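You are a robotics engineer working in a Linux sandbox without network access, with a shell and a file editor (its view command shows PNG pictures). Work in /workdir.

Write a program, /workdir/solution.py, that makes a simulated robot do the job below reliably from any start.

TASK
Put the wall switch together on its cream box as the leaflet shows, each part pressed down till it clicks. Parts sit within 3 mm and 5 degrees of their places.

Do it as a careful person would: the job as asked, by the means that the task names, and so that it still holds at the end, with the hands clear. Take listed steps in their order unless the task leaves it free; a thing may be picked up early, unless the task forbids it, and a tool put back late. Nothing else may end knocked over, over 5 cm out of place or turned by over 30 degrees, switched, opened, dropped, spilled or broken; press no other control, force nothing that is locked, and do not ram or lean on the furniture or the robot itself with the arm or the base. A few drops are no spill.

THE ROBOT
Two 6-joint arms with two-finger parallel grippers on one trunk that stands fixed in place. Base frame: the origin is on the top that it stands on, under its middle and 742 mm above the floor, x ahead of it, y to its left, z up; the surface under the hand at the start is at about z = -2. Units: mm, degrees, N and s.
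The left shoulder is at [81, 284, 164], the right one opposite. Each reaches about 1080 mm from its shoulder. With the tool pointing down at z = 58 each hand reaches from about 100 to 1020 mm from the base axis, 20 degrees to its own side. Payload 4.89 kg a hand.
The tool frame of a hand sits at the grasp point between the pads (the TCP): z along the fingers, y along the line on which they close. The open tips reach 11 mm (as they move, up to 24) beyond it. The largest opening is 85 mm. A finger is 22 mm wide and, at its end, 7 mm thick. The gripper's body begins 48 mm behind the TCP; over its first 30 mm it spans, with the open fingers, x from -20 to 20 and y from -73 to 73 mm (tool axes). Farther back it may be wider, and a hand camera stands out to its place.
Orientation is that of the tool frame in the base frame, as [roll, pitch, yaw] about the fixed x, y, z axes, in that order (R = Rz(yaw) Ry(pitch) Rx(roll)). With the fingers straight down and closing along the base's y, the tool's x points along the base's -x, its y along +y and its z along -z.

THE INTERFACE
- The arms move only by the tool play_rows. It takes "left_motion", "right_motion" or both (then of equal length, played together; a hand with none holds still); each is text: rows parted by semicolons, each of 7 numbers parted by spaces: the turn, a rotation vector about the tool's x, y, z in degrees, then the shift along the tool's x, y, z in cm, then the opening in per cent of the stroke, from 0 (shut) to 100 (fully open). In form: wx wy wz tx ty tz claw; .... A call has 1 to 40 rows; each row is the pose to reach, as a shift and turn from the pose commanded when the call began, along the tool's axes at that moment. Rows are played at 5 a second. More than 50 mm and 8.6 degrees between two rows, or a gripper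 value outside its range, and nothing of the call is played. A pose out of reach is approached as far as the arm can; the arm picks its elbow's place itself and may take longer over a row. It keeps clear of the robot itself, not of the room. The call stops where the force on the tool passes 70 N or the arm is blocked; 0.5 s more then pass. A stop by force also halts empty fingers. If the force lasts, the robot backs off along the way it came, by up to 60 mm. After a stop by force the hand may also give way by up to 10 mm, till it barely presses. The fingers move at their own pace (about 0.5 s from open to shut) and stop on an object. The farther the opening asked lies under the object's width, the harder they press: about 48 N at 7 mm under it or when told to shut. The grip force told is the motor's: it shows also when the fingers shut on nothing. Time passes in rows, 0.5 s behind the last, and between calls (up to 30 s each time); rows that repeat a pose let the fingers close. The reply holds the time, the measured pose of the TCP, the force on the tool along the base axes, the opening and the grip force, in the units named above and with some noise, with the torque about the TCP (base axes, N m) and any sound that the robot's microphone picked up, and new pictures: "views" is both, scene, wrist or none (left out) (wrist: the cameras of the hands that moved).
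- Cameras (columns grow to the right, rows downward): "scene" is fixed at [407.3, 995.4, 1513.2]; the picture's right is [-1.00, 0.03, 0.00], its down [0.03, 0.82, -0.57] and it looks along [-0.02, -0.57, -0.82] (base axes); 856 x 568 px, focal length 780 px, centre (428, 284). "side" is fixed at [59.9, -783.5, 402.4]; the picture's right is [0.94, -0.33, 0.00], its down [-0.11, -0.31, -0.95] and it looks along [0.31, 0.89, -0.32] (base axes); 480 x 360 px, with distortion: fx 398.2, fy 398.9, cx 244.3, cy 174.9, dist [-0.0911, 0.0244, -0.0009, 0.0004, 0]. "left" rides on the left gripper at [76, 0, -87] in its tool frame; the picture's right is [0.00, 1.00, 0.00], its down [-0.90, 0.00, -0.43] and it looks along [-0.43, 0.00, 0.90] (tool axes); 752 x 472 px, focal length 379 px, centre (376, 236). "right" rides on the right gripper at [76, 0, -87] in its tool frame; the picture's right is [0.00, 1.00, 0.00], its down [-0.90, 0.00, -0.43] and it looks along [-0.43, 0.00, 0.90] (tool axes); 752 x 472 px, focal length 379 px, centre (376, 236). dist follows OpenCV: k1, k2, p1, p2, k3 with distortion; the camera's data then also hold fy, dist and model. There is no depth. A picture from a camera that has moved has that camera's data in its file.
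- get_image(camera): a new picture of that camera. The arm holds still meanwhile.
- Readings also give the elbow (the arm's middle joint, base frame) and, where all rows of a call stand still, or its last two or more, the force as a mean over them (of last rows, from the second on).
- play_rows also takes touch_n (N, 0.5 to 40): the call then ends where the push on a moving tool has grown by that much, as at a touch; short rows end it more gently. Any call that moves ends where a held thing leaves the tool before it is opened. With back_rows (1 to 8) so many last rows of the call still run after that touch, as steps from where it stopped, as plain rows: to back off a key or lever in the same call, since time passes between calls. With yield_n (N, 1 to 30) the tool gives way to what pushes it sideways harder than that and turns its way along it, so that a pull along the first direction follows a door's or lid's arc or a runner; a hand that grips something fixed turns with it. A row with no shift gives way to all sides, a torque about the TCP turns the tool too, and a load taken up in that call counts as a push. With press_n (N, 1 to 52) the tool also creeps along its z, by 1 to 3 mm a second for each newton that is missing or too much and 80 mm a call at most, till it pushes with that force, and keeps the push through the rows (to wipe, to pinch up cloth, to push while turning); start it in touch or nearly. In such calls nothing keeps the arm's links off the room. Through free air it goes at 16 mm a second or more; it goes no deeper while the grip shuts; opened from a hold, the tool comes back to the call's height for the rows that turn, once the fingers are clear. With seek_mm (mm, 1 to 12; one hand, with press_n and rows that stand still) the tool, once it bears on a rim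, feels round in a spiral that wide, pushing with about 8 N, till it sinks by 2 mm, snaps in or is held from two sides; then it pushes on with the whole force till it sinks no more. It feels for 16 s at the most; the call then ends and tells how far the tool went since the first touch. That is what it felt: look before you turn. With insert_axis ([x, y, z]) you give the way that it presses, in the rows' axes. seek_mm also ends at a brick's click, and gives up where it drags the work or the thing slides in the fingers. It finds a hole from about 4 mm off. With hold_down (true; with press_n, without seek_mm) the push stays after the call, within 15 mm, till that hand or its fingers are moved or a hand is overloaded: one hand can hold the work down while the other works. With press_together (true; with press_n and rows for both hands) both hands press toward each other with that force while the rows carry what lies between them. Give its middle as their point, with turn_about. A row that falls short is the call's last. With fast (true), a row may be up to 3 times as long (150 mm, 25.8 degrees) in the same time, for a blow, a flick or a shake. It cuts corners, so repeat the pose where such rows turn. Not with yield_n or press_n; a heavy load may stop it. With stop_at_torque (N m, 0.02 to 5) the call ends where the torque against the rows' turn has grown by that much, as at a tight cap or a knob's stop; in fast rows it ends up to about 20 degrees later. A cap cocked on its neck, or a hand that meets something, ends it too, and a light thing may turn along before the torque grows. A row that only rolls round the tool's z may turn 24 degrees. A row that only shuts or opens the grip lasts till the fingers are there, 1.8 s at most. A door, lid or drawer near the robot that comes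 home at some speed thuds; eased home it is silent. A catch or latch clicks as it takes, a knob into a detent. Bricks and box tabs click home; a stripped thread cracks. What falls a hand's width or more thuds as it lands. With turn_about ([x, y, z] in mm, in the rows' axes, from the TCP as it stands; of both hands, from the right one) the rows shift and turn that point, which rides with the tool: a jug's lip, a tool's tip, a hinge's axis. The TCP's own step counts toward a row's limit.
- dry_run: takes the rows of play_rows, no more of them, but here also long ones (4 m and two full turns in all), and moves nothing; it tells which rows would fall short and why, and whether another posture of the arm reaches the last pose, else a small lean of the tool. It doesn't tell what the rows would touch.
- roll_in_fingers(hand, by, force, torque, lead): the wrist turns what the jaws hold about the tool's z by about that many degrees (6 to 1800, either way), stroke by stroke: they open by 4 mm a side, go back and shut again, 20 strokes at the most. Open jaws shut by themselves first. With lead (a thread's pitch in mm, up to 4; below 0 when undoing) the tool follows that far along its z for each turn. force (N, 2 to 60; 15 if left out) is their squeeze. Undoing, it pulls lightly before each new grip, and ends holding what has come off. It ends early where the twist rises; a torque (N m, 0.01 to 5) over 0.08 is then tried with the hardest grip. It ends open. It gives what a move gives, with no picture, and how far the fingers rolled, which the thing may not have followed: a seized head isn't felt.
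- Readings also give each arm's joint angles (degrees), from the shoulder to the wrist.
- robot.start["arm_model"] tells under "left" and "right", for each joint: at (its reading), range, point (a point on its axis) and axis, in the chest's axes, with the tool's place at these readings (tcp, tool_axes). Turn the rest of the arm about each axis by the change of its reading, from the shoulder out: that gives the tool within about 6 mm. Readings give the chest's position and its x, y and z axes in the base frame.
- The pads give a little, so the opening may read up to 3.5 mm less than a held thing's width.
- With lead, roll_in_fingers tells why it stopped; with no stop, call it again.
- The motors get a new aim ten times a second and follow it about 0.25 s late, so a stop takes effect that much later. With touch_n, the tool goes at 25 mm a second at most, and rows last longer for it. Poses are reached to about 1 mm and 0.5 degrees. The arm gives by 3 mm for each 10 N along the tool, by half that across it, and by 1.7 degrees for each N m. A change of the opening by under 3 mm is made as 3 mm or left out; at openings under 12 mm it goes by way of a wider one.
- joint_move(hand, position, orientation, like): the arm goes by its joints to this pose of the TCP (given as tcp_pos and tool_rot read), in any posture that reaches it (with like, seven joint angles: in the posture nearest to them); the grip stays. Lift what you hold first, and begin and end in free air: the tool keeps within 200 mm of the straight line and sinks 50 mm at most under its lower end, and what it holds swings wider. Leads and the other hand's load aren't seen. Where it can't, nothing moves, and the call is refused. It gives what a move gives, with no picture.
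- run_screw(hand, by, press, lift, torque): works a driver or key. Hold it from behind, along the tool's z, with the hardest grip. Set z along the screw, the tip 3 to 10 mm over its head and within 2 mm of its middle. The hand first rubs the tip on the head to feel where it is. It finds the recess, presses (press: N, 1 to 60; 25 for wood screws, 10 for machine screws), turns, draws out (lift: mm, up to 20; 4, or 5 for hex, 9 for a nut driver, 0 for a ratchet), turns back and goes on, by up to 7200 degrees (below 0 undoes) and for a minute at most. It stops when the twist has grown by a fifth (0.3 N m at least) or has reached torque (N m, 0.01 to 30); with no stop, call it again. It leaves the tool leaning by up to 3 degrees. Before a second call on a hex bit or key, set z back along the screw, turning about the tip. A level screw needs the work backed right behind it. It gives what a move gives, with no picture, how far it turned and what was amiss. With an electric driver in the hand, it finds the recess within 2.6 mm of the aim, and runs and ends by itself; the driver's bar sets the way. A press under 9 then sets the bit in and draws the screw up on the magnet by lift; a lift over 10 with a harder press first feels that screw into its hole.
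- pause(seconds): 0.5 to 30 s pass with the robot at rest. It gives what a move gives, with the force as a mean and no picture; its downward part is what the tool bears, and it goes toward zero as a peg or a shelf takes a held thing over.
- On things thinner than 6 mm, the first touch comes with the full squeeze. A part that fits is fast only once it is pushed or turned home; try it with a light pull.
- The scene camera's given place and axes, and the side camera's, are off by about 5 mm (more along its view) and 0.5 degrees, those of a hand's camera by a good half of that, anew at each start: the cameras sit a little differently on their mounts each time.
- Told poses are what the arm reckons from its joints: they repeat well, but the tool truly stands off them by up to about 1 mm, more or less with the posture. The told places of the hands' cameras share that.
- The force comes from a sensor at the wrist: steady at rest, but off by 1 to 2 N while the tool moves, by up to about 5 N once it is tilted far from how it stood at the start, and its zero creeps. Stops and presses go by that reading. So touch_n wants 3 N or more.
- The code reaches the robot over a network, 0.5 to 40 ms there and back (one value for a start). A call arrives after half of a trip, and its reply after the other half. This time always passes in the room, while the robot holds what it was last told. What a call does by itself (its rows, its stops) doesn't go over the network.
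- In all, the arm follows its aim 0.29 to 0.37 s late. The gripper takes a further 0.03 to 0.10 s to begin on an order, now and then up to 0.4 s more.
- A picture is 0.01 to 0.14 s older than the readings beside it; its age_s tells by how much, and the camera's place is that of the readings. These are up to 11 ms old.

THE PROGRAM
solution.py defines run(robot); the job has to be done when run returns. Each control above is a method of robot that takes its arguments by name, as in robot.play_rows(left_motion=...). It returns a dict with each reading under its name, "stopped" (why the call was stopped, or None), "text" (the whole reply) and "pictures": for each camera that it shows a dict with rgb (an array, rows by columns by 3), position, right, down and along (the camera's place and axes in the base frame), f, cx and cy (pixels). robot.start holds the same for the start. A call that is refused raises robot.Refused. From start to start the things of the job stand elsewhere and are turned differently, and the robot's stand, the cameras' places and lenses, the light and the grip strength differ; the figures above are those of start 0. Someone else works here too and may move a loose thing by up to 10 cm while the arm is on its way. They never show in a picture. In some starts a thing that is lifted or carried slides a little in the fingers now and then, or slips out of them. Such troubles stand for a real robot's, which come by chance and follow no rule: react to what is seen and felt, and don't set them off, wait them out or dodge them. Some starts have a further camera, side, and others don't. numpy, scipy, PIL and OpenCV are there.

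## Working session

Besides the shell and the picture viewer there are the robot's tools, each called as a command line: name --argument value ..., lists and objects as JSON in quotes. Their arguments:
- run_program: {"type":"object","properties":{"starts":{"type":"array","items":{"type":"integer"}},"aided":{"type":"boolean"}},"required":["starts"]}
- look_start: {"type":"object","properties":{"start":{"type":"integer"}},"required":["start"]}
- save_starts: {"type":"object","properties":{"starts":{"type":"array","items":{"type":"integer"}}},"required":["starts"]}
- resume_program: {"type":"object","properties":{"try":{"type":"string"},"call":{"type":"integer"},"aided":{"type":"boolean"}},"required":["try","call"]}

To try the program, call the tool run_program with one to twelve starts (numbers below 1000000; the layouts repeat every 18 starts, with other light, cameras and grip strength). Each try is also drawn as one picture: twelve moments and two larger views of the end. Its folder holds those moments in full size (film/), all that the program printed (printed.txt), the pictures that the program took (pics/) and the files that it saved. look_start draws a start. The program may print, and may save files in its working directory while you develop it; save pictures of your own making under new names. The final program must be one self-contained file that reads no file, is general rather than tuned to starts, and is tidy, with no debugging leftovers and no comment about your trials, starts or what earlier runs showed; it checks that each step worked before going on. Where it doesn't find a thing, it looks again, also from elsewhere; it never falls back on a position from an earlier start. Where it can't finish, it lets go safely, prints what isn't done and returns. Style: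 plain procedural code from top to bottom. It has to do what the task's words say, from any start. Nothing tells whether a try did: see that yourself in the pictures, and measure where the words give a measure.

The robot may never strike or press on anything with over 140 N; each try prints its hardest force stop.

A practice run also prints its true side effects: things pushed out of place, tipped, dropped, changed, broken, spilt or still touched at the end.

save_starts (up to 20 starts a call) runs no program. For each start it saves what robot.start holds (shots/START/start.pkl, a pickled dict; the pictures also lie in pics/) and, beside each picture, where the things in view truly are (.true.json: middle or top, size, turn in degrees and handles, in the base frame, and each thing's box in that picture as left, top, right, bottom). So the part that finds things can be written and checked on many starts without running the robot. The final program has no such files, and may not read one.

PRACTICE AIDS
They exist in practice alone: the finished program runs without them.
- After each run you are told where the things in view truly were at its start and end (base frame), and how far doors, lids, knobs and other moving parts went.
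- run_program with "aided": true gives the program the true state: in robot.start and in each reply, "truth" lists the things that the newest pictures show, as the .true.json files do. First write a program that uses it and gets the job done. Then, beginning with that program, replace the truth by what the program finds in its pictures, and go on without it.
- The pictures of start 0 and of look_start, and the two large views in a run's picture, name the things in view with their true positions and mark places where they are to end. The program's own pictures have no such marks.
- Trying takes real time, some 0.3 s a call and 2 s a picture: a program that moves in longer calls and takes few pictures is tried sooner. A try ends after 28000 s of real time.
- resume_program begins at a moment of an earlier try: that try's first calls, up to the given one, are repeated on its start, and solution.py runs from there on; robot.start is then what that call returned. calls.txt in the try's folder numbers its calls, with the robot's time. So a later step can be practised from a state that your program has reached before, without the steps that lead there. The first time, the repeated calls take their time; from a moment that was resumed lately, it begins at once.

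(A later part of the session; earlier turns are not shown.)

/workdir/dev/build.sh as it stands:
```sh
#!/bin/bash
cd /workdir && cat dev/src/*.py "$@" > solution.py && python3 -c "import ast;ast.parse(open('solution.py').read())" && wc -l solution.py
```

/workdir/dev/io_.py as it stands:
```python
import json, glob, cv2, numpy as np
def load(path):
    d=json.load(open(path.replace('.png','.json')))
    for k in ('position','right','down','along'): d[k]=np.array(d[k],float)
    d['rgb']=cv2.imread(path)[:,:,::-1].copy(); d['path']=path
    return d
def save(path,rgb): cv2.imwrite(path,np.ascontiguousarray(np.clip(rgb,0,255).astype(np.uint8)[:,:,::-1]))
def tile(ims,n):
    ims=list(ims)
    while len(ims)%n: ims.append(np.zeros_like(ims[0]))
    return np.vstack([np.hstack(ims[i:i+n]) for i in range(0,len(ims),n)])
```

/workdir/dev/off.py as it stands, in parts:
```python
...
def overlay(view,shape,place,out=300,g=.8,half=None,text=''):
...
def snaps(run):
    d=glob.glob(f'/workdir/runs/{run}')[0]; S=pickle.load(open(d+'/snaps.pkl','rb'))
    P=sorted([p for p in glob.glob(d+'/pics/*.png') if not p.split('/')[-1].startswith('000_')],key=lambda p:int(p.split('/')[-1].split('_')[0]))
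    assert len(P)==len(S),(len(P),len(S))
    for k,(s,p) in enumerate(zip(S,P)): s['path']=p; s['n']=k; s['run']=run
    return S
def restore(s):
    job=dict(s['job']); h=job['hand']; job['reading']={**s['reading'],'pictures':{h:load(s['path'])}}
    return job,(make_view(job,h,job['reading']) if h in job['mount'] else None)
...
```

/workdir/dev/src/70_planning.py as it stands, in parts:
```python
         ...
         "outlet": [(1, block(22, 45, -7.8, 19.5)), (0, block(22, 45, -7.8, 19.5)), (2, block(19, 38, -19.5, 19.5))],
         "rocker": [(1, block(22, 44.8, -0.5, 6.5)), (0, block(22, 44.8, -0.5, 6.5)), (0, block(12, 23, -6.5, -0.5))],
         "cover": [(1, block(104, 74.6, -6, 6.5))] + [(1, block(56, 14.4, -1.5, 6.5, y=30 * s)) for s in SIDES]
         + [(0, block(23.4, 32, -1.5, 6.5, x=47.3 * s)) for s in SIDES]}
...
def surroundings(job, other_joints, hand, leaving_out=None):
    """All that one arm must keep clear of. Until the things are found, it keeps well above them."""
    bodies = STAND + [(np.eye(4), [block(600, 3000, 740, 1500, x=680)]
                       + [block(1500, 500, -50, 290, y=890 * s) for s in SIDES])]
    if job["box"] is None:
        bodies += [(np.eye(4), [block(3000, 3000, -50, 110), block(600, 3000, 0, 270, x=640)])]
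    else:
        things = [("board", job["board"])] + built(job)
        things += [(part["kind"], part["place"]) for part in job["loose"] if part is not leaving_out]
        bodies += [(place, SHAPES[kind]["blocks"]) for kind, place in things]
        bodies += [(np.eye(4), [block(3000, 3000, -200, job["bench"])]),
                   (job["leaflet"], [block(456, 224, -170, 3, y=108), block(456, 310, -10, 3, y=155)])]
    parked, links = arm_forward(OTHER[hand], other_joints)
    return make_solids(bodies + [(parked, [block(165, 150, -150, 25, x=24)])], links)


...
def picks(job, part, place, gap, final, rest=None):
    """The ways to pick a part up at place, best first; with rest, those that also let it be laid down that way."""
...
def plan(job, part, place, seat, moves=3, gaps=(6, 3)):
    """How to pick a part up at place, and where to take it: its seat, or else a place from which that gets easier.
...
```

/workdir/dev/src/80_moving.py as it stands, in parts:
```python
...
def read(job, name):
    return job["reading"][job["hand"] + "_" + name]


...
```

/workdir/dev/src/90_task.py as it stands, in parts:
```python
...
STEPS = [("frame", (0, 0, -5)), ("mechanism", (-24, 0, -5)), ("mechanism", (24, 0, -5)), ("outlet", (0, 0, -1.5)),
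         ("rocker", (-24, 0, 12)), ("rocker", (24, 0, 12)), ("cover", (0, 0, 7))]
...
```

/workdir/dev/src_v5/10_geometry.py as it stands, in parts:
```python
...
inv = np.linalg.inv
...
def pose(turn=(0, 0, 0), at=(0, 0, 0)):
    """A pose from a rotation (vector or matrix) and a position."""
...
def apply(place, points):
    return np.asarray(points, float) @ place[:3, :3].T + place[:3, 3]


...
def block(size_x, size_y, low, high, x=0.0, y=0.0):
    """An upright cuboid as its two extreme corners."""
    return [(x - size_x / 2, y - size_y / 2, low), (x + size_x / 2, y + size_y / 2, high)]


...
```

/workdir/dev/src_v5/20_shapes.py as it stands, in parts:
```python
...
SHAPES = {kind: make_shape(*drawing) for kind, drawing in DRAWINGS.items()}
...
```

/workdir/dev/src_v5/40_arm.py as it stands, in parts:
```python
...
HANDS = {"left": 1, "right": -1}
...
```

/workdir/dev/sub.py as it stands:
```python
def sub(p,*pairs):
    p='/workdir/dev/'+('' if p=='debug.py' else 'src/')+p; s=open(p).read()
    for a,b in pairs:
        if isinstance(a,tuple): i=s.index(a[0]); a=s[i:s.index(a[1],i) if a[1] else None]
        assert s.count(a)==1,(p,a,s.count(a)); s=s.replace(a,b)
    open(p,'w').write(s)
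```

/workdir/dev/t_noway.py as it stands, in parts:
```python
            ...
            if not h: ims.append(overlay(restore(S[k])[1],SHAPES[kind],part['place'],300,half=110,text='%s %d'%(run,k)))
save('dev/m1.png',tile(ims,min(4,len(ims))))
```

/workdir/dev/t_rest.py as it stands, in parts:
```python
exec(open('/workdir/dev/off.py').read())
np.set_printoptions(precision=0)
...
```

```bash
cd /workdir && cat dev/src/80_moving.py
```

```text
# ---------------------------------------------------------------- moving and feeling

HOVER = 55.0
GIVE = 0.36  # mm that the arm yields for each newton that it presses with


def here(job):
    return tool_pose(job["reading"], job["hand"])


def read(job, name):
    return job["reading"][job["hand"] + "_" + name]


def listen(job, reply):
    """Counts the parts that are latched: each one snaps as it latches, and pops if it comes free again."""
    heard = str(reply.get("heard"))
    job["latched"] += ("snap" in heard or "click" in heard) - ("pop" in heard)
    return reply


def clicked(job):
    """Whether the part that is being worked on has latched."""
    return job["latched"] > len(job["done"])


def note(job, reply):
    job["reading"] = {**job["reading"], **listen(job, reply)}


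def motion(job, start, poses):
    """The rows that take the working hand from start through these poses."""
    claw = np.clip(100 * job["width"] / OPEN, 0, 100)
    rows = [(*turn_of(step), *step[:3, 3] / 10, claw) for step in inv(start) @ poses]
    return {job["hand"] + "_motion": "; ".join(" ".join("%.4f" % value for value in row) for row in rows)}


def play(job, poses, rehearse=False, **options):
    """Takes the working hand through poses. Tells why it didn't get through them, or None if it did."""
    rows, stopped = [here(job)], None
    for place in poses:
        rows += line(rows[-1], place, 46, 8.3)
    while len(rows) > 1 and not stopped:
        count = 1
        while count < min(40, len(rows) - 1) and apart(rows[0], rows[count])[1] < 150:
            count += 1
        order, rows = motion(job, rows[0], rows[1:count + 1]), rows[count:]
        if rehearse and "would fall short: row" in listen(job, job["robot"].dry_run(**order))["text"]:
            return "out of reach"
        note(job, job["robot"].play_rows(**order, **options))
        stopped = job["reading"]["stopped"]
    return stopped


def set_width(job, width):
    job["width"] = min(width, OPEN)
    play(job, [here(job)] * 4)


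def rule_out(job, goal, reason):
    """Gives up on a pose of the working hand, and keeps further plans away from it."""
    job["refused"][job["hand"]].append(goal)
    raise RuntimeError("the %s hand %s %s" % (job["hand"], reason, goal[:3, 3].round()))


def feel_to(job, goal, step=5.0):
    """Moves straight to a pose, the slower the shorter the step. Tells whether a touch ended the move."""
    touched = bool(play(job, line(here(job), goal, step, step) + [goal], touch_n=5))
    if not touched and apart(here(job), goal)[0] > 4:
        rule_out(job, goal, "can't reach")
    return touched


def check_hold(job):
    """Makes sure that the part in the hand, if there is one, is still between the fingers."""
    hold = job["held"]
    if hold and read(job, "gripper_width") < hold["width"] - 4:
        job["held"] = None
        place = hold["part"]["place"] = here(job) @ inv(hold["tool"])
        place[2, 3] = job["bench"] + 15 if beside_box(job, place[:3, 3]) > 0 else job["box"][2, 3] + 10
        raise RuntimeError("the %s is not in the fingers" % hold["part"]["kind"])


def room_for(job):
    """What the working arm has to keep clear of as things stand, and the points of the part that it carries."""
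    hand, hold = job["hand"], job["held"]
    solids = surroundings(job, joints_of(job["reading"], OTHER[hand]), hand, hold and hold["part"])
    return solids, apply(inv(hold["tool"]), SHAPES[hold["part"]["kind"]]["skin"]) if hold else None


def detours(start, goal):
    """Lists of poses to go by on the way from start to goal, the short ways first."""
    yield []
    for rise in (0, 35, 80, 140, 220):
        top = max(start[2, 3], goal[2, 3]) + rise
        yield [shifted(start, rise * UP), shifted(goal, rise * UP)]
        yield [shifted(end, (top - end[2, 3]) * UP) for end in (start, goal)]
    random = np.random.default_rng(0)
    for middle in scattered(pose(at=(250, 0, 300)) @ DOWN, (20, 20, 120, 130, 400, 130), 200):
        first, last = (shifted(end, random.uniform((-50, -50, 10), (50, 50, 130))) for end in (start, goal))
        yield [first, middle, last]


def clear_ways(job, goal):
    """Ways for the working hand to a pose on which it stays well away from everything."""
    hand, start, (solids, load) = job["hand"], here(job), room_for(job)
    for detour in detours(start, goal):
        corners = [joints_of(job["reading"], hand)] + [arm_inverse(hand, place) for place in detour + [goal]]
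        if any(corner is None for corner in corners):
            continue
        way = [place for a, b in zip(corners, corners[1:]) if np.abs(a - b).max() > 0.3 for place in swing(hand, a, b)]
        leeways = [min(remoteness(place, end) for end in (start, goal)) for place in way]
        if all(leeway < 15 or is_clear(job, solids, hand, place, job["width"], min(14, leeway / 4), load)
               for place, leeway in zip(way, leeways)):
            yield way + [goal]


def travel(job, goal):
    """Takes the working hand through free air to a pose, and makes sure that it got there."""
    for attempt in range(5):
        for way in list(itertools.islice(clear_ways(job, goal), 1 + attempt ** 2))[-1:]:
            play(job, way, rehearse=True)
        check_hold(job)
        if max(apart(here(job), goal)) < 4:
            return
    rule_out(job, goal, "finds no way to")


def use(job, hand):
    """Makes a hand the working one, with the other one parked."""
    job["width"] = OPEN
    if hand != job["hand"]:
        travel(job, arm_forward(job["hand"], PARKED)[0])
        job["hand"] = hand


def press(job, unloaded, most, floor=-np.inf):
    """Pushes down ever harder, till a click, that force or that height, and eases off. Tells how low it came."""
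    for _ in range(18):
        lacking = most - (read(job, "ft_force")[2] - unloaded)
        if clicked(job) or lacking < 2 or here(job)[2, 3] < floor:
            break
        play(job, [shifted(here(job), -np.clip(lacking * GIVE, 1.5, 3) * UP)] * 2)
    lowest, force = here(job)[2, 3], read(job, "ft_force")[2] - unloaded
    if force > 3:
        play(job, [shifted(here(job), GIVE * force * UP)] * 2)
    return lowest


def let_go(job, gap):
    """Opens the fingers by so much either side and draws the hand up and away."""
    hold, job["held"] = job["held"], None
    hold["part"]["place"] = here(job) @ inv(hold["tool"])
    set_width(job, read(job, "gripper_width") + 2 * gap)
    play(job, line(here(job), backed_off(here(job), HOVER), 12))


# ---------------------------------------------------------------- looking about

CAMERA, GAZE = np.array([76.0, 0, -87]), np.array([-0.43, 0, 0.903])
SURVEY = [(270, 400, 380), (220, 290, 350), (270, 180, 380), (220, 60, 350)]


def snap(job):
    note(job, job["robot"].get_image(camera=job["hand"]))
    return job["reading"]


def glance(job):
    return make_view(job, job["hand"], snap(job))


def viewpoint(job, target, distance, earlier):
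    """A pose from which the working hand's camera sees a point well, from another side than in the earlier views."""
    hand, solids, options = job["hand"], room_for(job)[0], []
    for yaw, pitch, roll in itertools.product(range(0, 360, 15), (-14, 0, 12, 25, 42), (0, -22, 22)):
        turn = yawed(yaw) @ pose((roll, pitch, 0)) @ DOWN
        tool, gaze = shifted(turn, target - apply(turn, CAMERA + distance * GAZE)), apply(turn, GAZE)
        joints = posture(job, hand, tool)
        if joints is not None and all(angle_between(gaze, view["place"][:3, 2]) > 28 for view in earlier):
            slant = max(0, angle_between(gaze, -UP) - 30)
            options.append((strain(joints, joints_of(job["reading"], hand)) + lean_of(tool) / 10 + slant / 3, tool))
    options.sort(key=lambda option: option[0])
    sight = np.linspace(CAMERA, CAMERA + (distance - 65) * GAZE, 14)
    for load, (_, tool) in itertools.product((sight, None), options):
        if is_clear(job, solids, hand, tool, OPEN, 16, load):
            return tool
    return None


def look_at(job, target, distance=185):
    """Views of a point from two sides, taken by the working hand or, if that can't get there, by the other one."""
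    views = []
    for hand in (job["hand"], OTHER[job["hand"]]):
        use(job, hand)
        for _ in range(5):
            tool = viewpoint(job, target, distance, views) if len(views) < 2 else None
            if tool is None:
                break
            with contextlib.suppress(RuntimeError):
                travel(job, tool)
                views.append(glance(job))
        if views:
            break
    return views


def survey(job):
    """Views of the whole bench from high up, from new places each time. The first ones calibrate the cameras."""
    views, level = [], pose((0, 25, 0)) @ DOWN
    aside = np.random.default_rng(job["surveys"]).uniform(-1, 1, 3) * (50, 60, 30) * bool(job["surveys"])
    job["surveys"] += 1
    for hand in (job["hand"], OTHER[job["hand"]]):
        use(job, hand)
        job["width"], readings = OPEN, []
        for eye in (SURVEY + aside) * (1, HANDS[hand], 1):
            tool = shifted(level, eye - apply(level, CAMERA))
            if is_clear(job, room_for(job)[0], hand, tool, OPEN, 5):
                travel(job, tool)
                readings.append(snap(job))
        if hand not in job["mount"]:
            pictures = [reading["pictures"][hand] for reading in readings]
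            job["mount"][hand] = find_mount(pictures, tool_pose(readings[-1], hand))[0]
            job["colours"][hand] = learn_colours(pictures)
        views += [make_view(job, hand, reading) for reading in readings]
    return views


def measure_box(job, views):
    """Measures where the box stands: about as before, or farther off if it doesn't show there."""
    shape = assembly(job)
    for spread, count in (((0, 0, 1.5, 3, 3, 2), 500), ((0, 0, 12, 20, 20, 5), 12000)):
        starts = np.concatenate([[job["box"]], scattered(job["box"], spread, count)])
        place, score = search(shape, views, starts, (0, 0, 0.3, 1, 1, 1), 3, 10)
        if score > 0.33:
            job["box"] = place
            break


def box_follows(job, grasped_at):
    """Whether the box has come along with the hand since that stood at a pose."""
    shape, views = assembly(job), [glance(job)]
    stays, follows = (search(shape, views, scattered(place, 4, 600), np.ones(6), 3, 5)[1]
                      for place in (job["box"], here(job) @ inv(grasped_at) @ job["box"]))
    return follows > stays + 0.1


def find_fixtures(job, views):
    """Finds the board, the box and the leaflet in a survey, and measures the first two from close by."""
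    board, board_score = find_board(views)
    job["bench"] = board[2, 3] - 8
    box, box_score = search(SHAPES["box"], views, [board @ pose(at=(0, 0, 36))], (0, 0, 0.5, 1, 1, 1), 2, 1)
    leaflet, leaflet_score = find_leaflet(job, without(views, clouds_of([("box", box)])))
    if min(board_score, box_score, leaflet_score) < 0.35:
        raise RuntimeError("the board, its box and the leaflet don't all show")
    job.update(board=board, box=box, leaflet=leaflet)
    close = look_at(job, box[:3, 3])
    job["box"] = search(SHAPES["box"], close, scattered(box, (0, 0, 1, 4, 4, 5), 600), (0, 0, 0.3, 1, 1, 1), 3, 10)[0]
    close = without(close, clouds_of(built(job)))
    starts = scattered(board, (0, 0, 0, 3, 3, 5), 300)
    job["board"] = search(SHAPES["board"], close, starts, (0, 0, 0.1, 1, 1, 1), 3, 5)[0]
    job["bench"] = job["board"][2, 3] - 8


def missing(job):
    """The kinds of the parts that are neither in the box nor known to lie anywhere, the large ones first."""
    kinds = [kind for kind, _ in STEPS[len(job["done"]):]]
    for part in job["loose"]:
        kinds.remove(part["kind"])
    return sorted(kinds, key=list(RESTS).index)


def forget(job, part):
    job["loose"] = [other for other in job["loose"] if other is not part]


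def review(job, views, wanted=None):
    """Brings the list of loose parts up to date with what these views show."""
    for part in sorted(job["loose"], key=lambda part: part is wanted):
        kind, shape, own = part["kind"], SHAPES[part["kind"]], off_box(job, singled_out(job, views, part))
        if part is wanted:
            part["place"], score = locate(job, kind, singled_out(job, views, part), part["place"])
        elif any(share_seen(view, apply(part["place"], shape["skin"])) > 0.9 for view in own):
            starts = scattered(part["place"], 2 * small_steps(kind), 400)
            place, score = search(shape, own, starts, small_steps(kind), 3, 5)
            part["place"] = right_way_round(kind, own, place)
        else:
            continue
        if score < SURE[kind] - job["lenience"]:
            forget(job, part)
    for kind in missing(job):
        place, score = locate(job, kind, singled_out(job, views))
        if score > SURE[kind] - job["lenience"]:
            job["loose"].append({"kind": kind, "place": place, "setbacks": 0})
```

```bash
cd /workdir && cp -r dev/src dev/src_v6 && cat > dev/t_82.py <<'EOF'
exec(open('/workdir/dev/off.py').read())
import inspect
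S=snaps('032_start82')
src=open('/workdir/dev/src/70_planning.py').read()
ims=[]
for k in (len(S)-1,len(S)-6):
    job,view=restore(S[k]); job['refused']={h:[] for h in HANDS}
    P=[p for p in job['loose'] if p['kind']=='rocker']
    if not P: continue
    part=P[0]; seat=pose(at=STEPS[len(job['done'])][1])
    print(k,part['place'],'in leaflet',apply(inv(job['leaflet']),part['place'][:3,3]), 'leaflet',job['leaflet'][:3,3])
    ims.append(overlay(view,SHAPES['rocker'],part['place'],500,half=200))
    for w in (456,440,428):
        exec(src.replace('block(456,','block(%d,'%w))
        t=time.time(); h=plan(job,part,part['place'],seat)
        print(w,'plan' if h else None,round(time.time()-t,1),[len(list(itertools.islice(picks(job,part,part['place'],g,False),30))) for g in (6,3)])
save('dev/m1.png',tile(ims,2))
EOF
timeout 550 python3 dev/t_82.py
```

```text
105 [[   0.     -0.35   -0.94  390.29]
 [  -0.     -0.94    0.35 -214.43]
 [  -1.      0.     -0.     11.17]
 [   0.      0.      0.      1.  ]] in leaflet [252.77  50.58 -77.13] leaflet [358.24  52.67   5.93]
456 None 6.5 [0, 0]
440 None 5.9 [0, 0]
428 None 6.4 [0, 0]
100 [[   0.     -0.35   -0.94  390.66]
 [  -0.     -0.94    0.35 -213.9 ]
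 [  -1.      0.     -0.     10.49]
 [   0.      0.      0.      1.  ]] in leaflet [252.16  50.11 -77.68] leaflet [358.24  52.67   5.93]
456 None 5.6 [0, 0]
440 None 5.7 [0, 0]
428 None 6.8 [0, 0]
```

View /workdir/dev/m1.png

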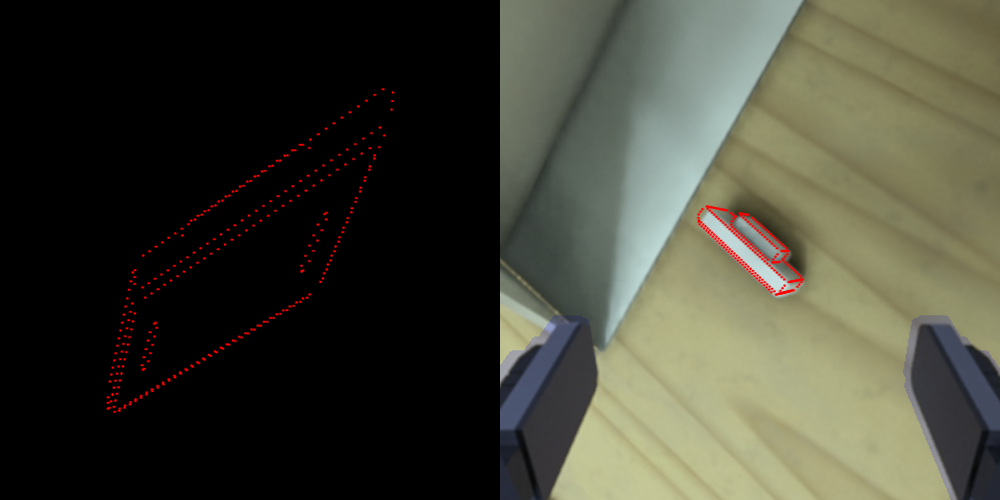

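```bash
cd /workdir && python3 - <<'EOF'
exec(open('/workdir/dev/sub.py').read())
sub('70_planning.py',('''         "rocker": [(1, block(22, 44.8, -0.5, 6.5)), (0, block(22, 44.8, -0.5, 6.5)), (0, block(12, 23, -6.5, -0.5))],
''','''         "rocker": [(1, block(22, 44.8, -0.5, 6.5)), (0, block(22, 44.8, -0.5, 6.5)), (0, block(12, 23, -6.5, -0.5)),
                    (2, block(12, 23, -6.5, 6.5))],
'''))
EOF
sed -i 's/for w in (456,440,428)/for w in (456,)/; s/print(w,/print(h and {k:h[k] for k in ("hand","width","via")},w,/' dev/t_82.py && timeout 550 python3 dev/t_82.py; cat dev/t_plan.py; cat dev/t_rest.py; cat dev/t_moved.py
```

```text
105 [[   0.     -0.35   -0.94  390.29]
 [  -0.     -0.94    0.35 -214.43]
 [  -1.      0.     -0.     11.17]
 [   0.      0.      0.      1.  ]] in leaflet [252.77  50.58 -77.13] leaflet [358.24  52.67   5.93]
{'hand': 'right', 'width': np.float64(13.0), 'via': array([[  -0.  ,    0.34,   -0.94,  390.  ],
       [  -0.  ,   -0.94,   -0.34, -270.  ],
       [  -1.  ,    0.  ,    0.  ,   10.95],
       [   0.  ,    0.  ,    0.  ,    1.  ]])} 456 plan 5.2 [30, 30]
100 [[   0.     -0.35   -0.94  390.66]
 [  -0.     -0.94    0.35 -213.9 ]
 [  -1.      0.     -0.     10.49]
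 [   0.      0.      0.      1.  ]] in leaflet [252.16  50.11 -77.68] leaflet [358.24  52.67   5.93]
{'hand': 'right', 'width': np.float64(13.0), 'via': array([[  -0.  ,    0.34,   -0.94,  390.  ],
       [  -0.  ,   -0.94,   -0.34, -270.  ],
       [  -1.  ,    0.  ,    0.  ,   10.95],
       [   0.  ,    0.  ,    0.  ,    1.  ]])} 456 plan 5.4 [30, 30]
exec(open('/workdir/dev/off.py').read())
S=pickle.load(open('dev/scenes.pkl','rb'))
ST=[("frame",(0,0,-5)),("mechanism",(24,0,-5)),("mechanism",(-24,0,-5)),("outlet",(0,0,-1.5)),("rocker",(24,0,12)),("rocker",(-24,0,12)),("cover",(0,0,7))]
for s in map(int,sys.argv[1:]):
    sc=S[s]
    job=dict(reading={h+'_joint angles':np.insert(PARKED,2,0) for h in HANDS},hand='right',refused={h:[] for h in HANDS},box=sc['box'],board=sc['board'],leaflet=sc['leaflet'],bench=sc['board'][2,3]-8,done=[],loose=[dict(kind=k,place=p) for k,p in sc['parts']])
    msg=f'{s}:'
    for kind,at in ST:
        seat=pose(at=at); t0=time.process_time()
        for part in [p for p in job['loose'] if p['kind']==kind]:
            for it in range(4):
                h=plan(job,part,part['place'],seat)
                if h is None: msg+=f' {kind[:3]} NONE!!'; break
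                T=part['place']@h['tool']
                msg+=f" {kind[:3]} {h['hand'][0]} w{h['width']:.0f}+{h['opening']-h['width']:.0f} l{lean_of(T):.0f} f{h['flaw']:.0f}"
                job['hand']=h['hand']
                if 'via' not in h: break
                msg+=f">l{lean_of(h['via']@h['tool']):.0f} d{apart(h['via'],part['place'])[0]:.0f}"; part['place']=h['via']
            if h is not None: break
        job['loose']=[p for p in job['loose'] if p is not part]; job['done'].append((kind,seat))
        msg+=f' ({time.process_time()-t0:.1f}s) |'
    print(msg,flush=True)
exec(open('/workdir/dev/off.py').read())
np.set_printoptions(precision=0)
# t_rest.py kind rx,ry,rz ... : can a part dropped in that attitude on flat ground be brought to its seat?
S=pickle.load(open('dev/scenes.pkl','rb'))
for arg in sys.argv[1:]:
  kind,turn=arg.split(':'); R=np.random.default_rng(1); out=[]; t=time.process_time()
  for s in range(0,18):
    sc=S[s]; n=[k for k,_ in STEPS].index(kind)
    job=dict(reading={h+'_joint angles':np.insert(PARKED,2,0) for h in HANDS},hand='right',refused={h:[] for h in HANDS},box=sc['box'],board=sc['board'],leaflet=sc['leaflet'],bench=sc['board'][2,3]-8,done=[(k,pose(at=a)) for k,a in STEPS[:n]],loose=[dict(kind=k,place=p,setbacks=0) for k,p in sc['parts'] if k in dict(STEPS[n:])])
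    seat=pose(at=STEPS[n][1]); part=next(p for p in job['loose'] if p['kind']==kind); so=surroundings(job,PARKED,'left',part)
    for k in range(500):
        p=yawed(R.uniform(0,360),(R.uniform(130,340),R.uniform(-300,300),0))@pose(eval(turn))
        C=apply(p,SHAPES[kind]['corners']); on=(abs(apply(inv(job['board']),C)[:,:2])<(345,55)).all(1)
        p[2,3]+=job['bench']+8*on.any()-C[:,2].min()+.01
        if not touches(so,apply(shifted(p,3*UP),SHAPES[kind]['skin']),2.5): break
    msg=''; p0=p
    for it in range(5):
        part['place']=p; h=plan(job,part,p,seat)
        if h is None: msg+='NONE%s'%p[:2,3]; break
        msg+='%.0f'%lean_of(p@h['tool'])
        if 'via' not in h: break
        p=h['via']; msg+='>%.0f,'%lean_of(p@h['tool'])
    out.append(msg)
  print(arg,sum('NONE' in m for m in out),'fail;',' '.join(out),'%.0fs'%(time.process_time()-t),flush=True)
exec(open('/workdir/dev/off.py').read())
np.set_printoptions(precision=0)
S=pickle.load(open('dev/scenes.pkl','rb')); R=np.random.default_rng(int(sys.argv[1])); n=bad=0; tt=[]
for s in range(18):
    sc=S[s]
    job=dict(reading={h+'_joint angles':np.insert(PARKED,2,0) for h in HANDS},hand='right',refused={h:[] for h in HANDS},box=sc['box'],board=sc['board'],leaflet=sc['leaflet'],bench=sc['board'][2,3]-8,done=[],loose=[dict(kind=k,place=p,setbacks=0) for k,p in sc['parts']])
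    for kind,at in STEPS:
        seat=pose(at=at); part=next(p for p in job['loose'] if p['kind']==kind); p0=part['place']
        for rep in range(2):
            for k in range(50):
                a=R.uniform(0,7); up=np.argmax(abs(p0[2,:3])); ax=p0[:3,up]*np.sign(p0[2,up]); v=np.cross(ax,UP)
                p=nudged(p0,np.array([[*(v/(norm(v)+1e-9)*angle_between(ax,UP)),*(R.uniform(40,100)*np.array([np.cos(a),np.sin(a)])),0]]))[0]
                p=nudged(p,np.array([[0,0,R.uniform(-25,25),0,0,0]]))[0]
                C=apply(p,SHAPES[kind]['corners']); on=(abs(apply(inv(job['board']),C)[:,:2])<(345,55)).all(1)
                p[2,3]+=job['bench']+8*on.any()-C[:,2].min()+.01
                so=surroundings(job,PARKED,'left',part)
                if not touches(so,apply(shifted(p,3*UP),SHAPES[kind]['skin']),2.5): break
            else: continue
            part['place']=p; t=time.process_time(); h=plan(job,part,p,seat); n+=1; tt.append(time.process_time()-t)
            if h is None: bad+=1; print(s,kind,p[:3,3],'yaw',round(yaw_of(p)),'up',up,'leaflet',apply(inv(job['leaflet']@pose((-60,0,0))),p[:3,3]),'box',apply(inv(job['box']),p[:3,3]),'%.0fs'%tt[-1],flush=True)
        part['place']=p0; job['loose']=[p for p in job['loose'] if p is not part]; job['done'].append((kind,seat))
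print(n,bad,np.percentile(tt,(50,90,99)))
```

```bash
cd /workdir && sed 's#/workdir/dev/src/#/workdir/dev/src_v6/#' dev/off.py > /tmp/off6.py && sed 's#/workdir/dev/off.py#/tmp/off6.py#' dev/t_plan.py > /tmp/t_plan6.py && export OMP_NUM_THREADS=1 OPENBLAS_NUM_THREADS=1 && (python3 /tmp/t_plan6.py $(seq 0 17) > /tmp/a.txt & python3 dev/t_plan.py $(seq 0 17) > /tmp/b.txt; wait); diff <(sed 's/([0-9.]*s)//g' /tmp/a.txt) <(sed 's/([0-9.]*s)//g' /tmp/b.txt) && echo same; grep -c NONE /tmp/b.txt; wc -l /tmp/b.txt
```

```text
same
0
18 /tmp/b.txt
```

```bash
cd /workdir && dev/build.sh && awk 'length>120' solution.py && python3 -m pyflakes solution.py 2>&1 | head; grep -n -i "truth\|open(\|pickle\|debug\|start [0-9]" solution.py; sed -n 1,310p solution.py
```

```text
1541 solution.py
python3.13: No module named pyflakes
"""Puts the wall switch together: frame, two mechanisms, outlet, two rockers, cover.

The hand cameras survey the bench, and the things are found by matching their edges and colours. Each part is
then measured from close by, turned upright if need be, lined up over its seat and pressed down till it clicks.
Lengths are in mm, angles in degrees, poses are 4 x 4 matrices in the base frame.
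"""
import contextlib
import functools
import itertools

import cv2
import numpy as np
from scipy.spatial.transform import Rotation

# ---------------------------------------------------------------- geometry

UP = np.array([0.0, 0.0, 1.0])
SIDES = (1, -1)
inv = np.linalg.inv
norm = np.linalg.norm


def pose(turn=(0, 0, 0), at=(0, 0, 0)):
    """A pose from a rotation (vector or matrix) and a position."""
    turn = np.asarray(turn, float)
    result = np.eye(4)
    result[:3, :3] = turn if turn.ndim == 2 else cv2.Rodrigues(np.radians(turn))[0]
    result[:3, 3] = at
    return result


def yawed(angle, at=(0, 0, 0)):
    return pose((0, 0, angle), at)


def shifted(place, by):
    return pose(at=by) @ place


def apply(place, points):
    return np.asarray(points, float) @ place[:3, :3].T + place[:3, 3]


def turn_of(place):
    return Rotation.from_matrix(place[:3, :3]).as_rotvec(degrees=True)


def angle_between(a, b):
    return np.degrees(np.arccos(np.clip(np.dot(a, b), -1, 1)))


def apart(a, b):
    """Distance and angle between two poses."""
    cosine = (np.sum(a[:3, :3] * b[:3, :3]) - 1) / 2
    return norm(a[:3, 3] - b[:3, 3]), np.degrees(np.arccos(np.clip(cosine, -1, 1)))


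def remoteness(a, b):
    """How far apart two poses of a hand are, a degree counting as 2 mm."""
    return np.dot(apart(a, b), (1, 2))


def line(start, end, step=40.0, turn_step=8.0):
    """Poses along the straight way from start (left out) to end."""
    distance, angle = apart(start, end)
    count = max(1, int(np.ceil(max(distance / step, angle / turn_step))))
    turn, shift = turn_of(inv(start) @ end), end[:3, 3] - start[:3, 3]
    return [shifted(start @ pose(turn * k / count), shift * k / count) for k in range(1, count + 1)]


def grid(*axes):
    return np.array(list(itertools.product(*axes)), float)


def block(size_x, size_y, low, high, x=0.0, y=0.0):
    """An upright cuboid as its two extreme corners."""
    return [(x - size_x / 2, y - size_y / 2, low), (x + size_x / 2, y + size_y / 2, high)]


def block_skin(corners, spacing):
    """Points spread over a cuboid's surface."""
    low, high = np.array(corners, float)
    points = grid(*[np.linspace(a, b, int(np.ceil((b - a) / spacing)) + 1) for a, b in zip(low, high)])
    return points[(np.isclose(points, low) | np.isclose(points, high)).any(1)]


# ---------------------------------------------------------------- shapes of the things

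def outline(size_x, size_y, z, cut=1.0, x=0.0, y=0.0):
    """The four sides of a level rectangle, each shortened by cut at both ends."""
    a, b = size_x / 2, size_y / 2
    return ([[(x - a + cut, y + s * b, z), (x + a - cut, y + s * b, z)] for s in SIDES]
            + [[(x + s * a, y - b + cut, z), (x + s * a, y + b - cut, z)] for s in SIDES])


def cage(size_x, size_y, low, high):
    """The twelve edges of a cuboid."""
    posts = [[(x, y, low + 1), (x, y, high - 1)] for x, y in grid(SIDES, SIDES) * (size_x / 2, size_y / 2)]
    return outline(size_x, size_y, low) + outline(size_x, size_y, high) + posts


def ring(outer_x, outer_y, inner_x, inner_y, low, high):
    """Four cuboids round a rectangular hole."""
    return ([block((outer_x - inner_x) / 2, outer_y, low, high, x=s * (outer_x + inner_x) / 4) for s in SIDES]
            + [block(outer_x, (outer_y - inner_y) / 2, low, high, y=s * (outer_y + inner_y) / 4) for s in SIDES])


def terminals(z):
    """The edges of the three square terminals on either side of a module."""
    squares = [outline(4.3, 4.3, 10 * s, 0.4, z, y) for s in SIDES for y in (-11, 0, 11)]
    return [[point[::-1] for point in side] for square in squares for side in square]


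def ray_hits(points, toward, blocks, grow, start=0.0, end=1.0):
    """Whether each stretch from points + start * toward to points + end * toward meets one of the cuboids."""
    blocks = np.asarray(blocks, float)
    margin = np.maximum(grow, -0.4 * (blocks[:, 1] - blocks[:, 0]))
    toward = np.where(np.abs(toward) < 1e-9, 1e-9, toward).reshape(-1, 1, 3)
    first = (blocks[:, 0] - margin - points[:, None]) / toward
    second = (blocks[:, 1] + margin - points[:, None]) / toward
    enter, leave = np.minimum(first, second).max(2), np.maximum(first, second).min(2)
    return ((enter < leave) & (leave > start) & (enter < end)).any(1)


def thinned(items, count):
    return items[np.random.default_rng(0).permutation(len(items))[:count]]


def sphere(count):
    """Evenly spread directions."""
    height = 1 - (2 * np.arange(count) + 1) / count
    angle, radius = 2.39996 * np.arange(count), np.sqrt(1 - height ** 2)
    return np.column_stack([radius * np.cos(angle), radius * np.sin(angle), height])


DIRECTIONS = sphere(400)
RAILS = ([(4, 44, 5, x, -18) for x in (106, 124, 161, 179)] + [(10, 85, 7, x, -5) for x in (240, 310)])
SOCKET = [(0, 17.9), (8.5, 13), (8.5, -13), (0, -17.9), (-8.5, -13), (-8.5, 13), (0, 17.9)]

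# For each kind of thing: its colour, the cuboids it is made of, and the edges that a camera sees on it.
DRAWINGS = {
    "board": ("teal",
              [block(690, 110, -8, 0)] + ring(142.2, 98.6, 118, 74, 0, 10)
              + [block(width, length, 0, top, x, y) for width, length, top, x, y in RAILS],
              outline(690, 108, 0, 10) + outline(142.2, 98.6, 10)
              + [side for width, length, top, x, y in RAILS for side in outline(width, length, top, 1, x, y)]),
    "leaflet": ("white", [block(420, 297, -5, 0, y=148.5)], outline(420, 297, 0, 3, y=148.5)),
    "box": (None, ring(116, 72, 78.5, 54.5, -36, 0) + [block(116, 72, -36, -33)],
            outline(116, 72, 0, 7) + outline(78.5, 54.5, 0)),
    "frame": ("black",
              ring(104, 58, 70.6, 45.7, 6.2, 8) + ring(76.4, 52.4, 70.6, 45.7, -7.5, 7)
              + [block(1.4, 47, -7.5, 7.5, x=12 * s) for s in SIDES],
              outline(103.9, 57.8, 7.7, 5) + outline(70.6, 45.7, 8) + outline(76.4, 52.4, -7, 2)
              + outline(70.6, 41, -7, 2)
              + [[(x, -20, z), (x, 20, z)] for x in (-12.7, -11.3, 11.3, 12.7) for z in (-7.2, 7.5)]),
    "mechanism": ("grey", [block(19, 38, -16, -3), block(22, 45, -4, 10)] + ring(22, 45, 12, 24, 8, 15.8),
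                  cage(19.1, 37.7, -15.9, -3.9) + cage(21.7, 44.5, -3.8, 15.6) + outline(21.8, 44.6, 9.6)
                  + outline(12.7, 24.6, 15.6) + outline(7, 10, 9.8) + terminals(-10.7)),
    "outlet": ("white", [block(19, 38, -19.5, -7), block(22, 45, -7.8, 19.3)],
               cage(19.3, 37.8, -19.7, -7.8) + cage(21.8, 44.8, -7.7, 18.8) + terminals(-14.4)
               + [[(*a, 19.5), (*b, 19.5)] for a, b in zip(SOCKET, SOCKET[1:])]),
    "rocker": ("white", [block(12, 23, -6.5, 0), block(22, 45, -0.5, 6.2)],
               cage(22, 44.8, -0.7, 5.2) + outline(20.1, 43.1, 6.5) + cage(12, 23, -6.5, -0.7)
               + [side for s in SIDES for side in outline(8, 1.4, 6.5, 0.4, y=16 * s)]),
    "cover": ("white", ring(118, 74.2, 71.3, 45.8, -1.5, 5.8) + ring(118.4, 74.6, 114, 70, -6, 0),
              outline(118, 74.2, 5.5, 7) + outline(118.5, 74.6, -5.2, 7) + outline(71.3, 45.8, 5.5, 2)
              + outline(71.3, 45.8, -1.5, 2)),
}


def make_shape(colour, blocks, lines):
    """Sample points on, in and just round a thing, and from which directions each of them counts."""
    blocks, lines = np.array(blocks, float), np.array(lines, float)
    middle = (lines.max((0, 1)) + lines.min((0, 1))) / 2
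    radius = norm(lines - middle, axis=2).max()
    edges = []
    for a, b in lines:
        count = max(2, int(norm(b - a) / (1 + radius / 100)))
        edges += [(a + (b - a) * (k + 0.5) / count, (b - a) / norm(b - a)) for k in range(count)]
    edges, gap = np.array(edges), 2.2 + radius / 80
    inset = np.minimum(gap, 0.45 * (blocks[:, 1] - blocks[:, 0]))
    inside = np.vstack([block_skin((low + by, high - by), gap * 1.2) for (low, high), by in zip(blocks, inset)])
    rim = np.vstack([block_skin((low - gap, high + gap), gap * 1.2) for low, high in blocks])
    few, inside, rim = thinned(edges, 260), thinned(inside, 90), thinned(rim, 700)
    clear = np.array([~ray_hits(rim, toward, blocks, gap / 2, -1e4, 1e4) for toward in DIRECTIONS])
    useful = np.argsort(-clear.sum(0))[:110]
    shown = np.array([~ray_hits(few[:, 0], toward, blocks, -0.6, 0, 1e4) for toward in DIRECTIONS])
    return {"colour": colour, "blocks": blocks, "lines": lines, "middle": middle, "radius": radius,
            "edges": edges, "along": few[:, 1].astype(np.float32),
            "corners": np.vstack([block_skin(corners, 1e4) for corners in blocks]),
            "skin": np.vstack([block_skin(corners, 4 + radius / 15) for corners in blocks]),
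            "samples": np.vstack([few[:, 0], inside, rim[useful]]).astype(np.float32),
            "splits": np.cumsum([0, len(few), len(inside)]),
            "counts": np.hstack([shown, np.ones((len(DIRECTIONS), len(inside))), clear[:, useful]]).astype(np.float32)}


def fingertip(width):
    """How far the fingertips reach beyond the TCP at an opening."""
    return np.sqrt(57.15 ** 2 - (width / 2 - 5.3) ** 2) - 32.8


def hand_blocks(width):
    """The gripper with its camera as cuboids in the tool frame, the fingers first."""
    tip = fingertip(width)
    finger = [(22, 0, 6.5, tip - 38, tip - 2.5), (17, 0, 6.5, tip - 4, tip), (15, 6.5, 10.5, tip - 40, tip - 6.5),
              (15, 10.5, 13.5, tip - 40, tip - 12), (15, 0, 15, tip - 56, tip - 38), (15, 15, 21, tip - 58, tip - 42),
              (27, 19, 34, tip - 62, tip - 44), (36, 0, 14, -88, tip - 50), (27, 19, 66 - 0.4 * width, -95, tip - 60)]
    fingers = [block(across, outer - inner, low, high, y=s * (width + inner + outer) / 2)
               for across, inner, outer, low, high in finger for s in SIDES]
    return fingers + [block(39, 86, -96, -50), block(76, 76, -150, -94), block(27, 42, -124, -80, x=-44),
                      block(36, 16, -128, -98, x=48), block(44, 36, -122, -78, x=83)]


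SHAPES = {kind: make_shape(*drawing) for kind, drawing in DRAWINGS.items()}

# The robot's fixed parts: the plates under the arms, and the foot, plate and post of the mast between them.
STAND = [(np.eye(4), [block(202, 194, -12, 1, 60, 420 * s) for s in SIDES]
          + [block(110, 62, -12, 50), block(62, 110, -12, 50), block(90, 90, -12, 86), block(146, 56, 82, 108)]),
         (pose((0, -15, 0), (0, 0, 100)), [block(40, 40, 0, 900)])]
# ---------------------------------------------------------------- the arms

HANDS = {"left": 1, "right": -1}
OTHER = {"left": "right", "right": "left"}
SHOULDER = np.array([60.0, 420.0, 164.0])
UPPER_ARM, FOREARM, WRIST_ASIDE, WRIST_LINK, TOOL_LENGTH = 425.0, 392.0, 134.0, 100.0, 242.1
JOINT_LOW = np.array([-120, -85, 12, -50, 22, -170])
JOINT_HIGH = np.array([130, 100, 156, 235, 158, 170])
PARKED = np.array([55.0, -38, 88, 50, 90, 55])
DOWN = pose((0, 180, 0))
OPEN = 85.2


def arm_axes(hand, heading):
    """The arm's pivot, the level direction it points in, and the direction of its offset."""
    side = HANDS[hand]
    cos, sin = np.cos(heading), np.sin(heading)
    return SHOULDER * (1, side, 1), np.array([cos, -side * sin, 0]), np.array([-sin, -side * cos, 0])


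def arm_forward(hand, joints):
    """The tool's pose at these joint angles, and the links as (start, end, radius)."""
    q = np.radians(joints)
    pivot, ahead, aside = arm_axes(hand, q[0])
    elbow = pivot + UPPER_ARM * (np.sin(q[1]) * ahead + np.cos(q[1]) * UP)
    wrist = elbow + FOREARM * (np.sin(q[1] + q[2]) * ahead + np.cos(q[1] + q[2]) * UP)
    dip = q[1] + q[2] - q[3]
    link = np.cos(dip) * ahead - np.sin(dip) * UP
    tool_z = np.cos(q[4]) * aside - np.sin(q[4]) * (np.sin(dip) * ahead + np.cos(dip) * UP)
    tool_x = -np.cos(q[5]) * link + HANDS[hand] * np.sin(q[5]) * np.cross(tool_z, link)
    bend = wrist + WRIST_ASIDE * aside
    flange = bend + WRIST_LINK * link
    tool = pose(np.column_stack([tool_x, np.cross(tool_z, tool_x), tool_z]), flange + TOOL_LENGTH * tool_z)
    links = [(pivot - 120 * UP, pivot + 10 * UP, 68), (pivot, pivot + 160 * aside, 68),
             (pivot + 138 * aside, elbow + 138 * aside, 58), (elbow + 172 * aside, elbow, 64),
             (elbow, wrist, 46), (wrist - 10 * aside, bend, 48), (bend - 15 * link, flange, 48),
             (flange - 20 * tool_z, flange + 130 * tool_z, 44)]
    return tool, links


def arm_inverse(hand, tool):
    """The joint angles for a tool pose, elbow up, or None if it is out of easy reach."""
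    side = HANDS[hand]
    tool_x, tool_z = tool[:3, 0], tool[:3, 2]
    flange = tool[:3, 3] - TOOL_LENGTH * tool_z - SHOULDER * (1, side, 1)
    radius = np.hypot(flange[0], flange[1])
    if radius < WRIST_ASIDE + 20:
        return None
    heading = np.arctan2(-side * flange[1], flange[0]) - np.arcsin(WRIST_ASIDE / radius)
    _, ahead, aside = arm_axes(hand, heading)
    dip = np.arctan2(-tool_z @ ahead, -tool_z[2])
    link = np.cos(dip) * ahead - np.sin(dip) * UP
    wrist = flange - WRIST_LINK * link
    out, height = wrist @ ahead, wrist[2]
    cosine = (out ** 2 + height ** 2 - UPPER_ARM ** 2 - FOREARM ** 2) / (2 * UPPER_ARM * FOREARM)
    if abs(cosine) > 1:
        return None
    elbow = np.arccos(cosine)
    lift = np.arctan2(out, height) - np.arctan2(FOREARM * np.sin(elbow), UPPER_ARM + FOREARM * cosine)
    roll = np.arctan2(-side * tool[:3, 1] @ link, -tool_x @ link)
    joints = np.degrees([heading, lift, elbow, lift + elbow - dip, np.arccos(tool_z @ aside), roll])
    return joints if ((joints > JOINT_LOW) & (joints < JOINT_HIGH)).all() else None


def swing(hand, start, end):
    """Tool poses along the way on which all joints turn evenly from start to end."""
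    count = int(np.abs((end - start) * (1, 1, 1, 0.5, 0.5, 0.25)).max()) + 2
    fine = [arm_forward(hand, start + (end - start) * k / count)[0] for k in range(count + 1)]
    poses = [fine[0]]
    for before, after in zip(fine[1:], fine[2:]):
        distance, angle = apart(poses[-1], after)
        if distance > 44 or angle > 8:
            poses.append(before)
    return poses[1:] + [fine[-1]]


def tool_pose(reading, hand):
    turn = Rotation.from_euler("xyz", reading[hand + "_tool_rot"], degrees=True)
    return pose(turn.as_matrix(), reading[hand + "_tcp_pos"])


def joints_of(reading, hand):
    return np.delete(reading[hand + "_joint angles"], 2)


# ---------------------------------------------------------------- seeing

# How well a brightness, relative to the bench round it, suits each colour of plastic.
TONES = {"white": ((-0.7, -0.2, 0.2), (0, 0.5, 1)),
         "grey": ((-1.0, -0.45, 0.12, 0.42), (0.2, 1, 1, 0)),
         "black": ((-0.35, 0.25), (1, 0))}
```

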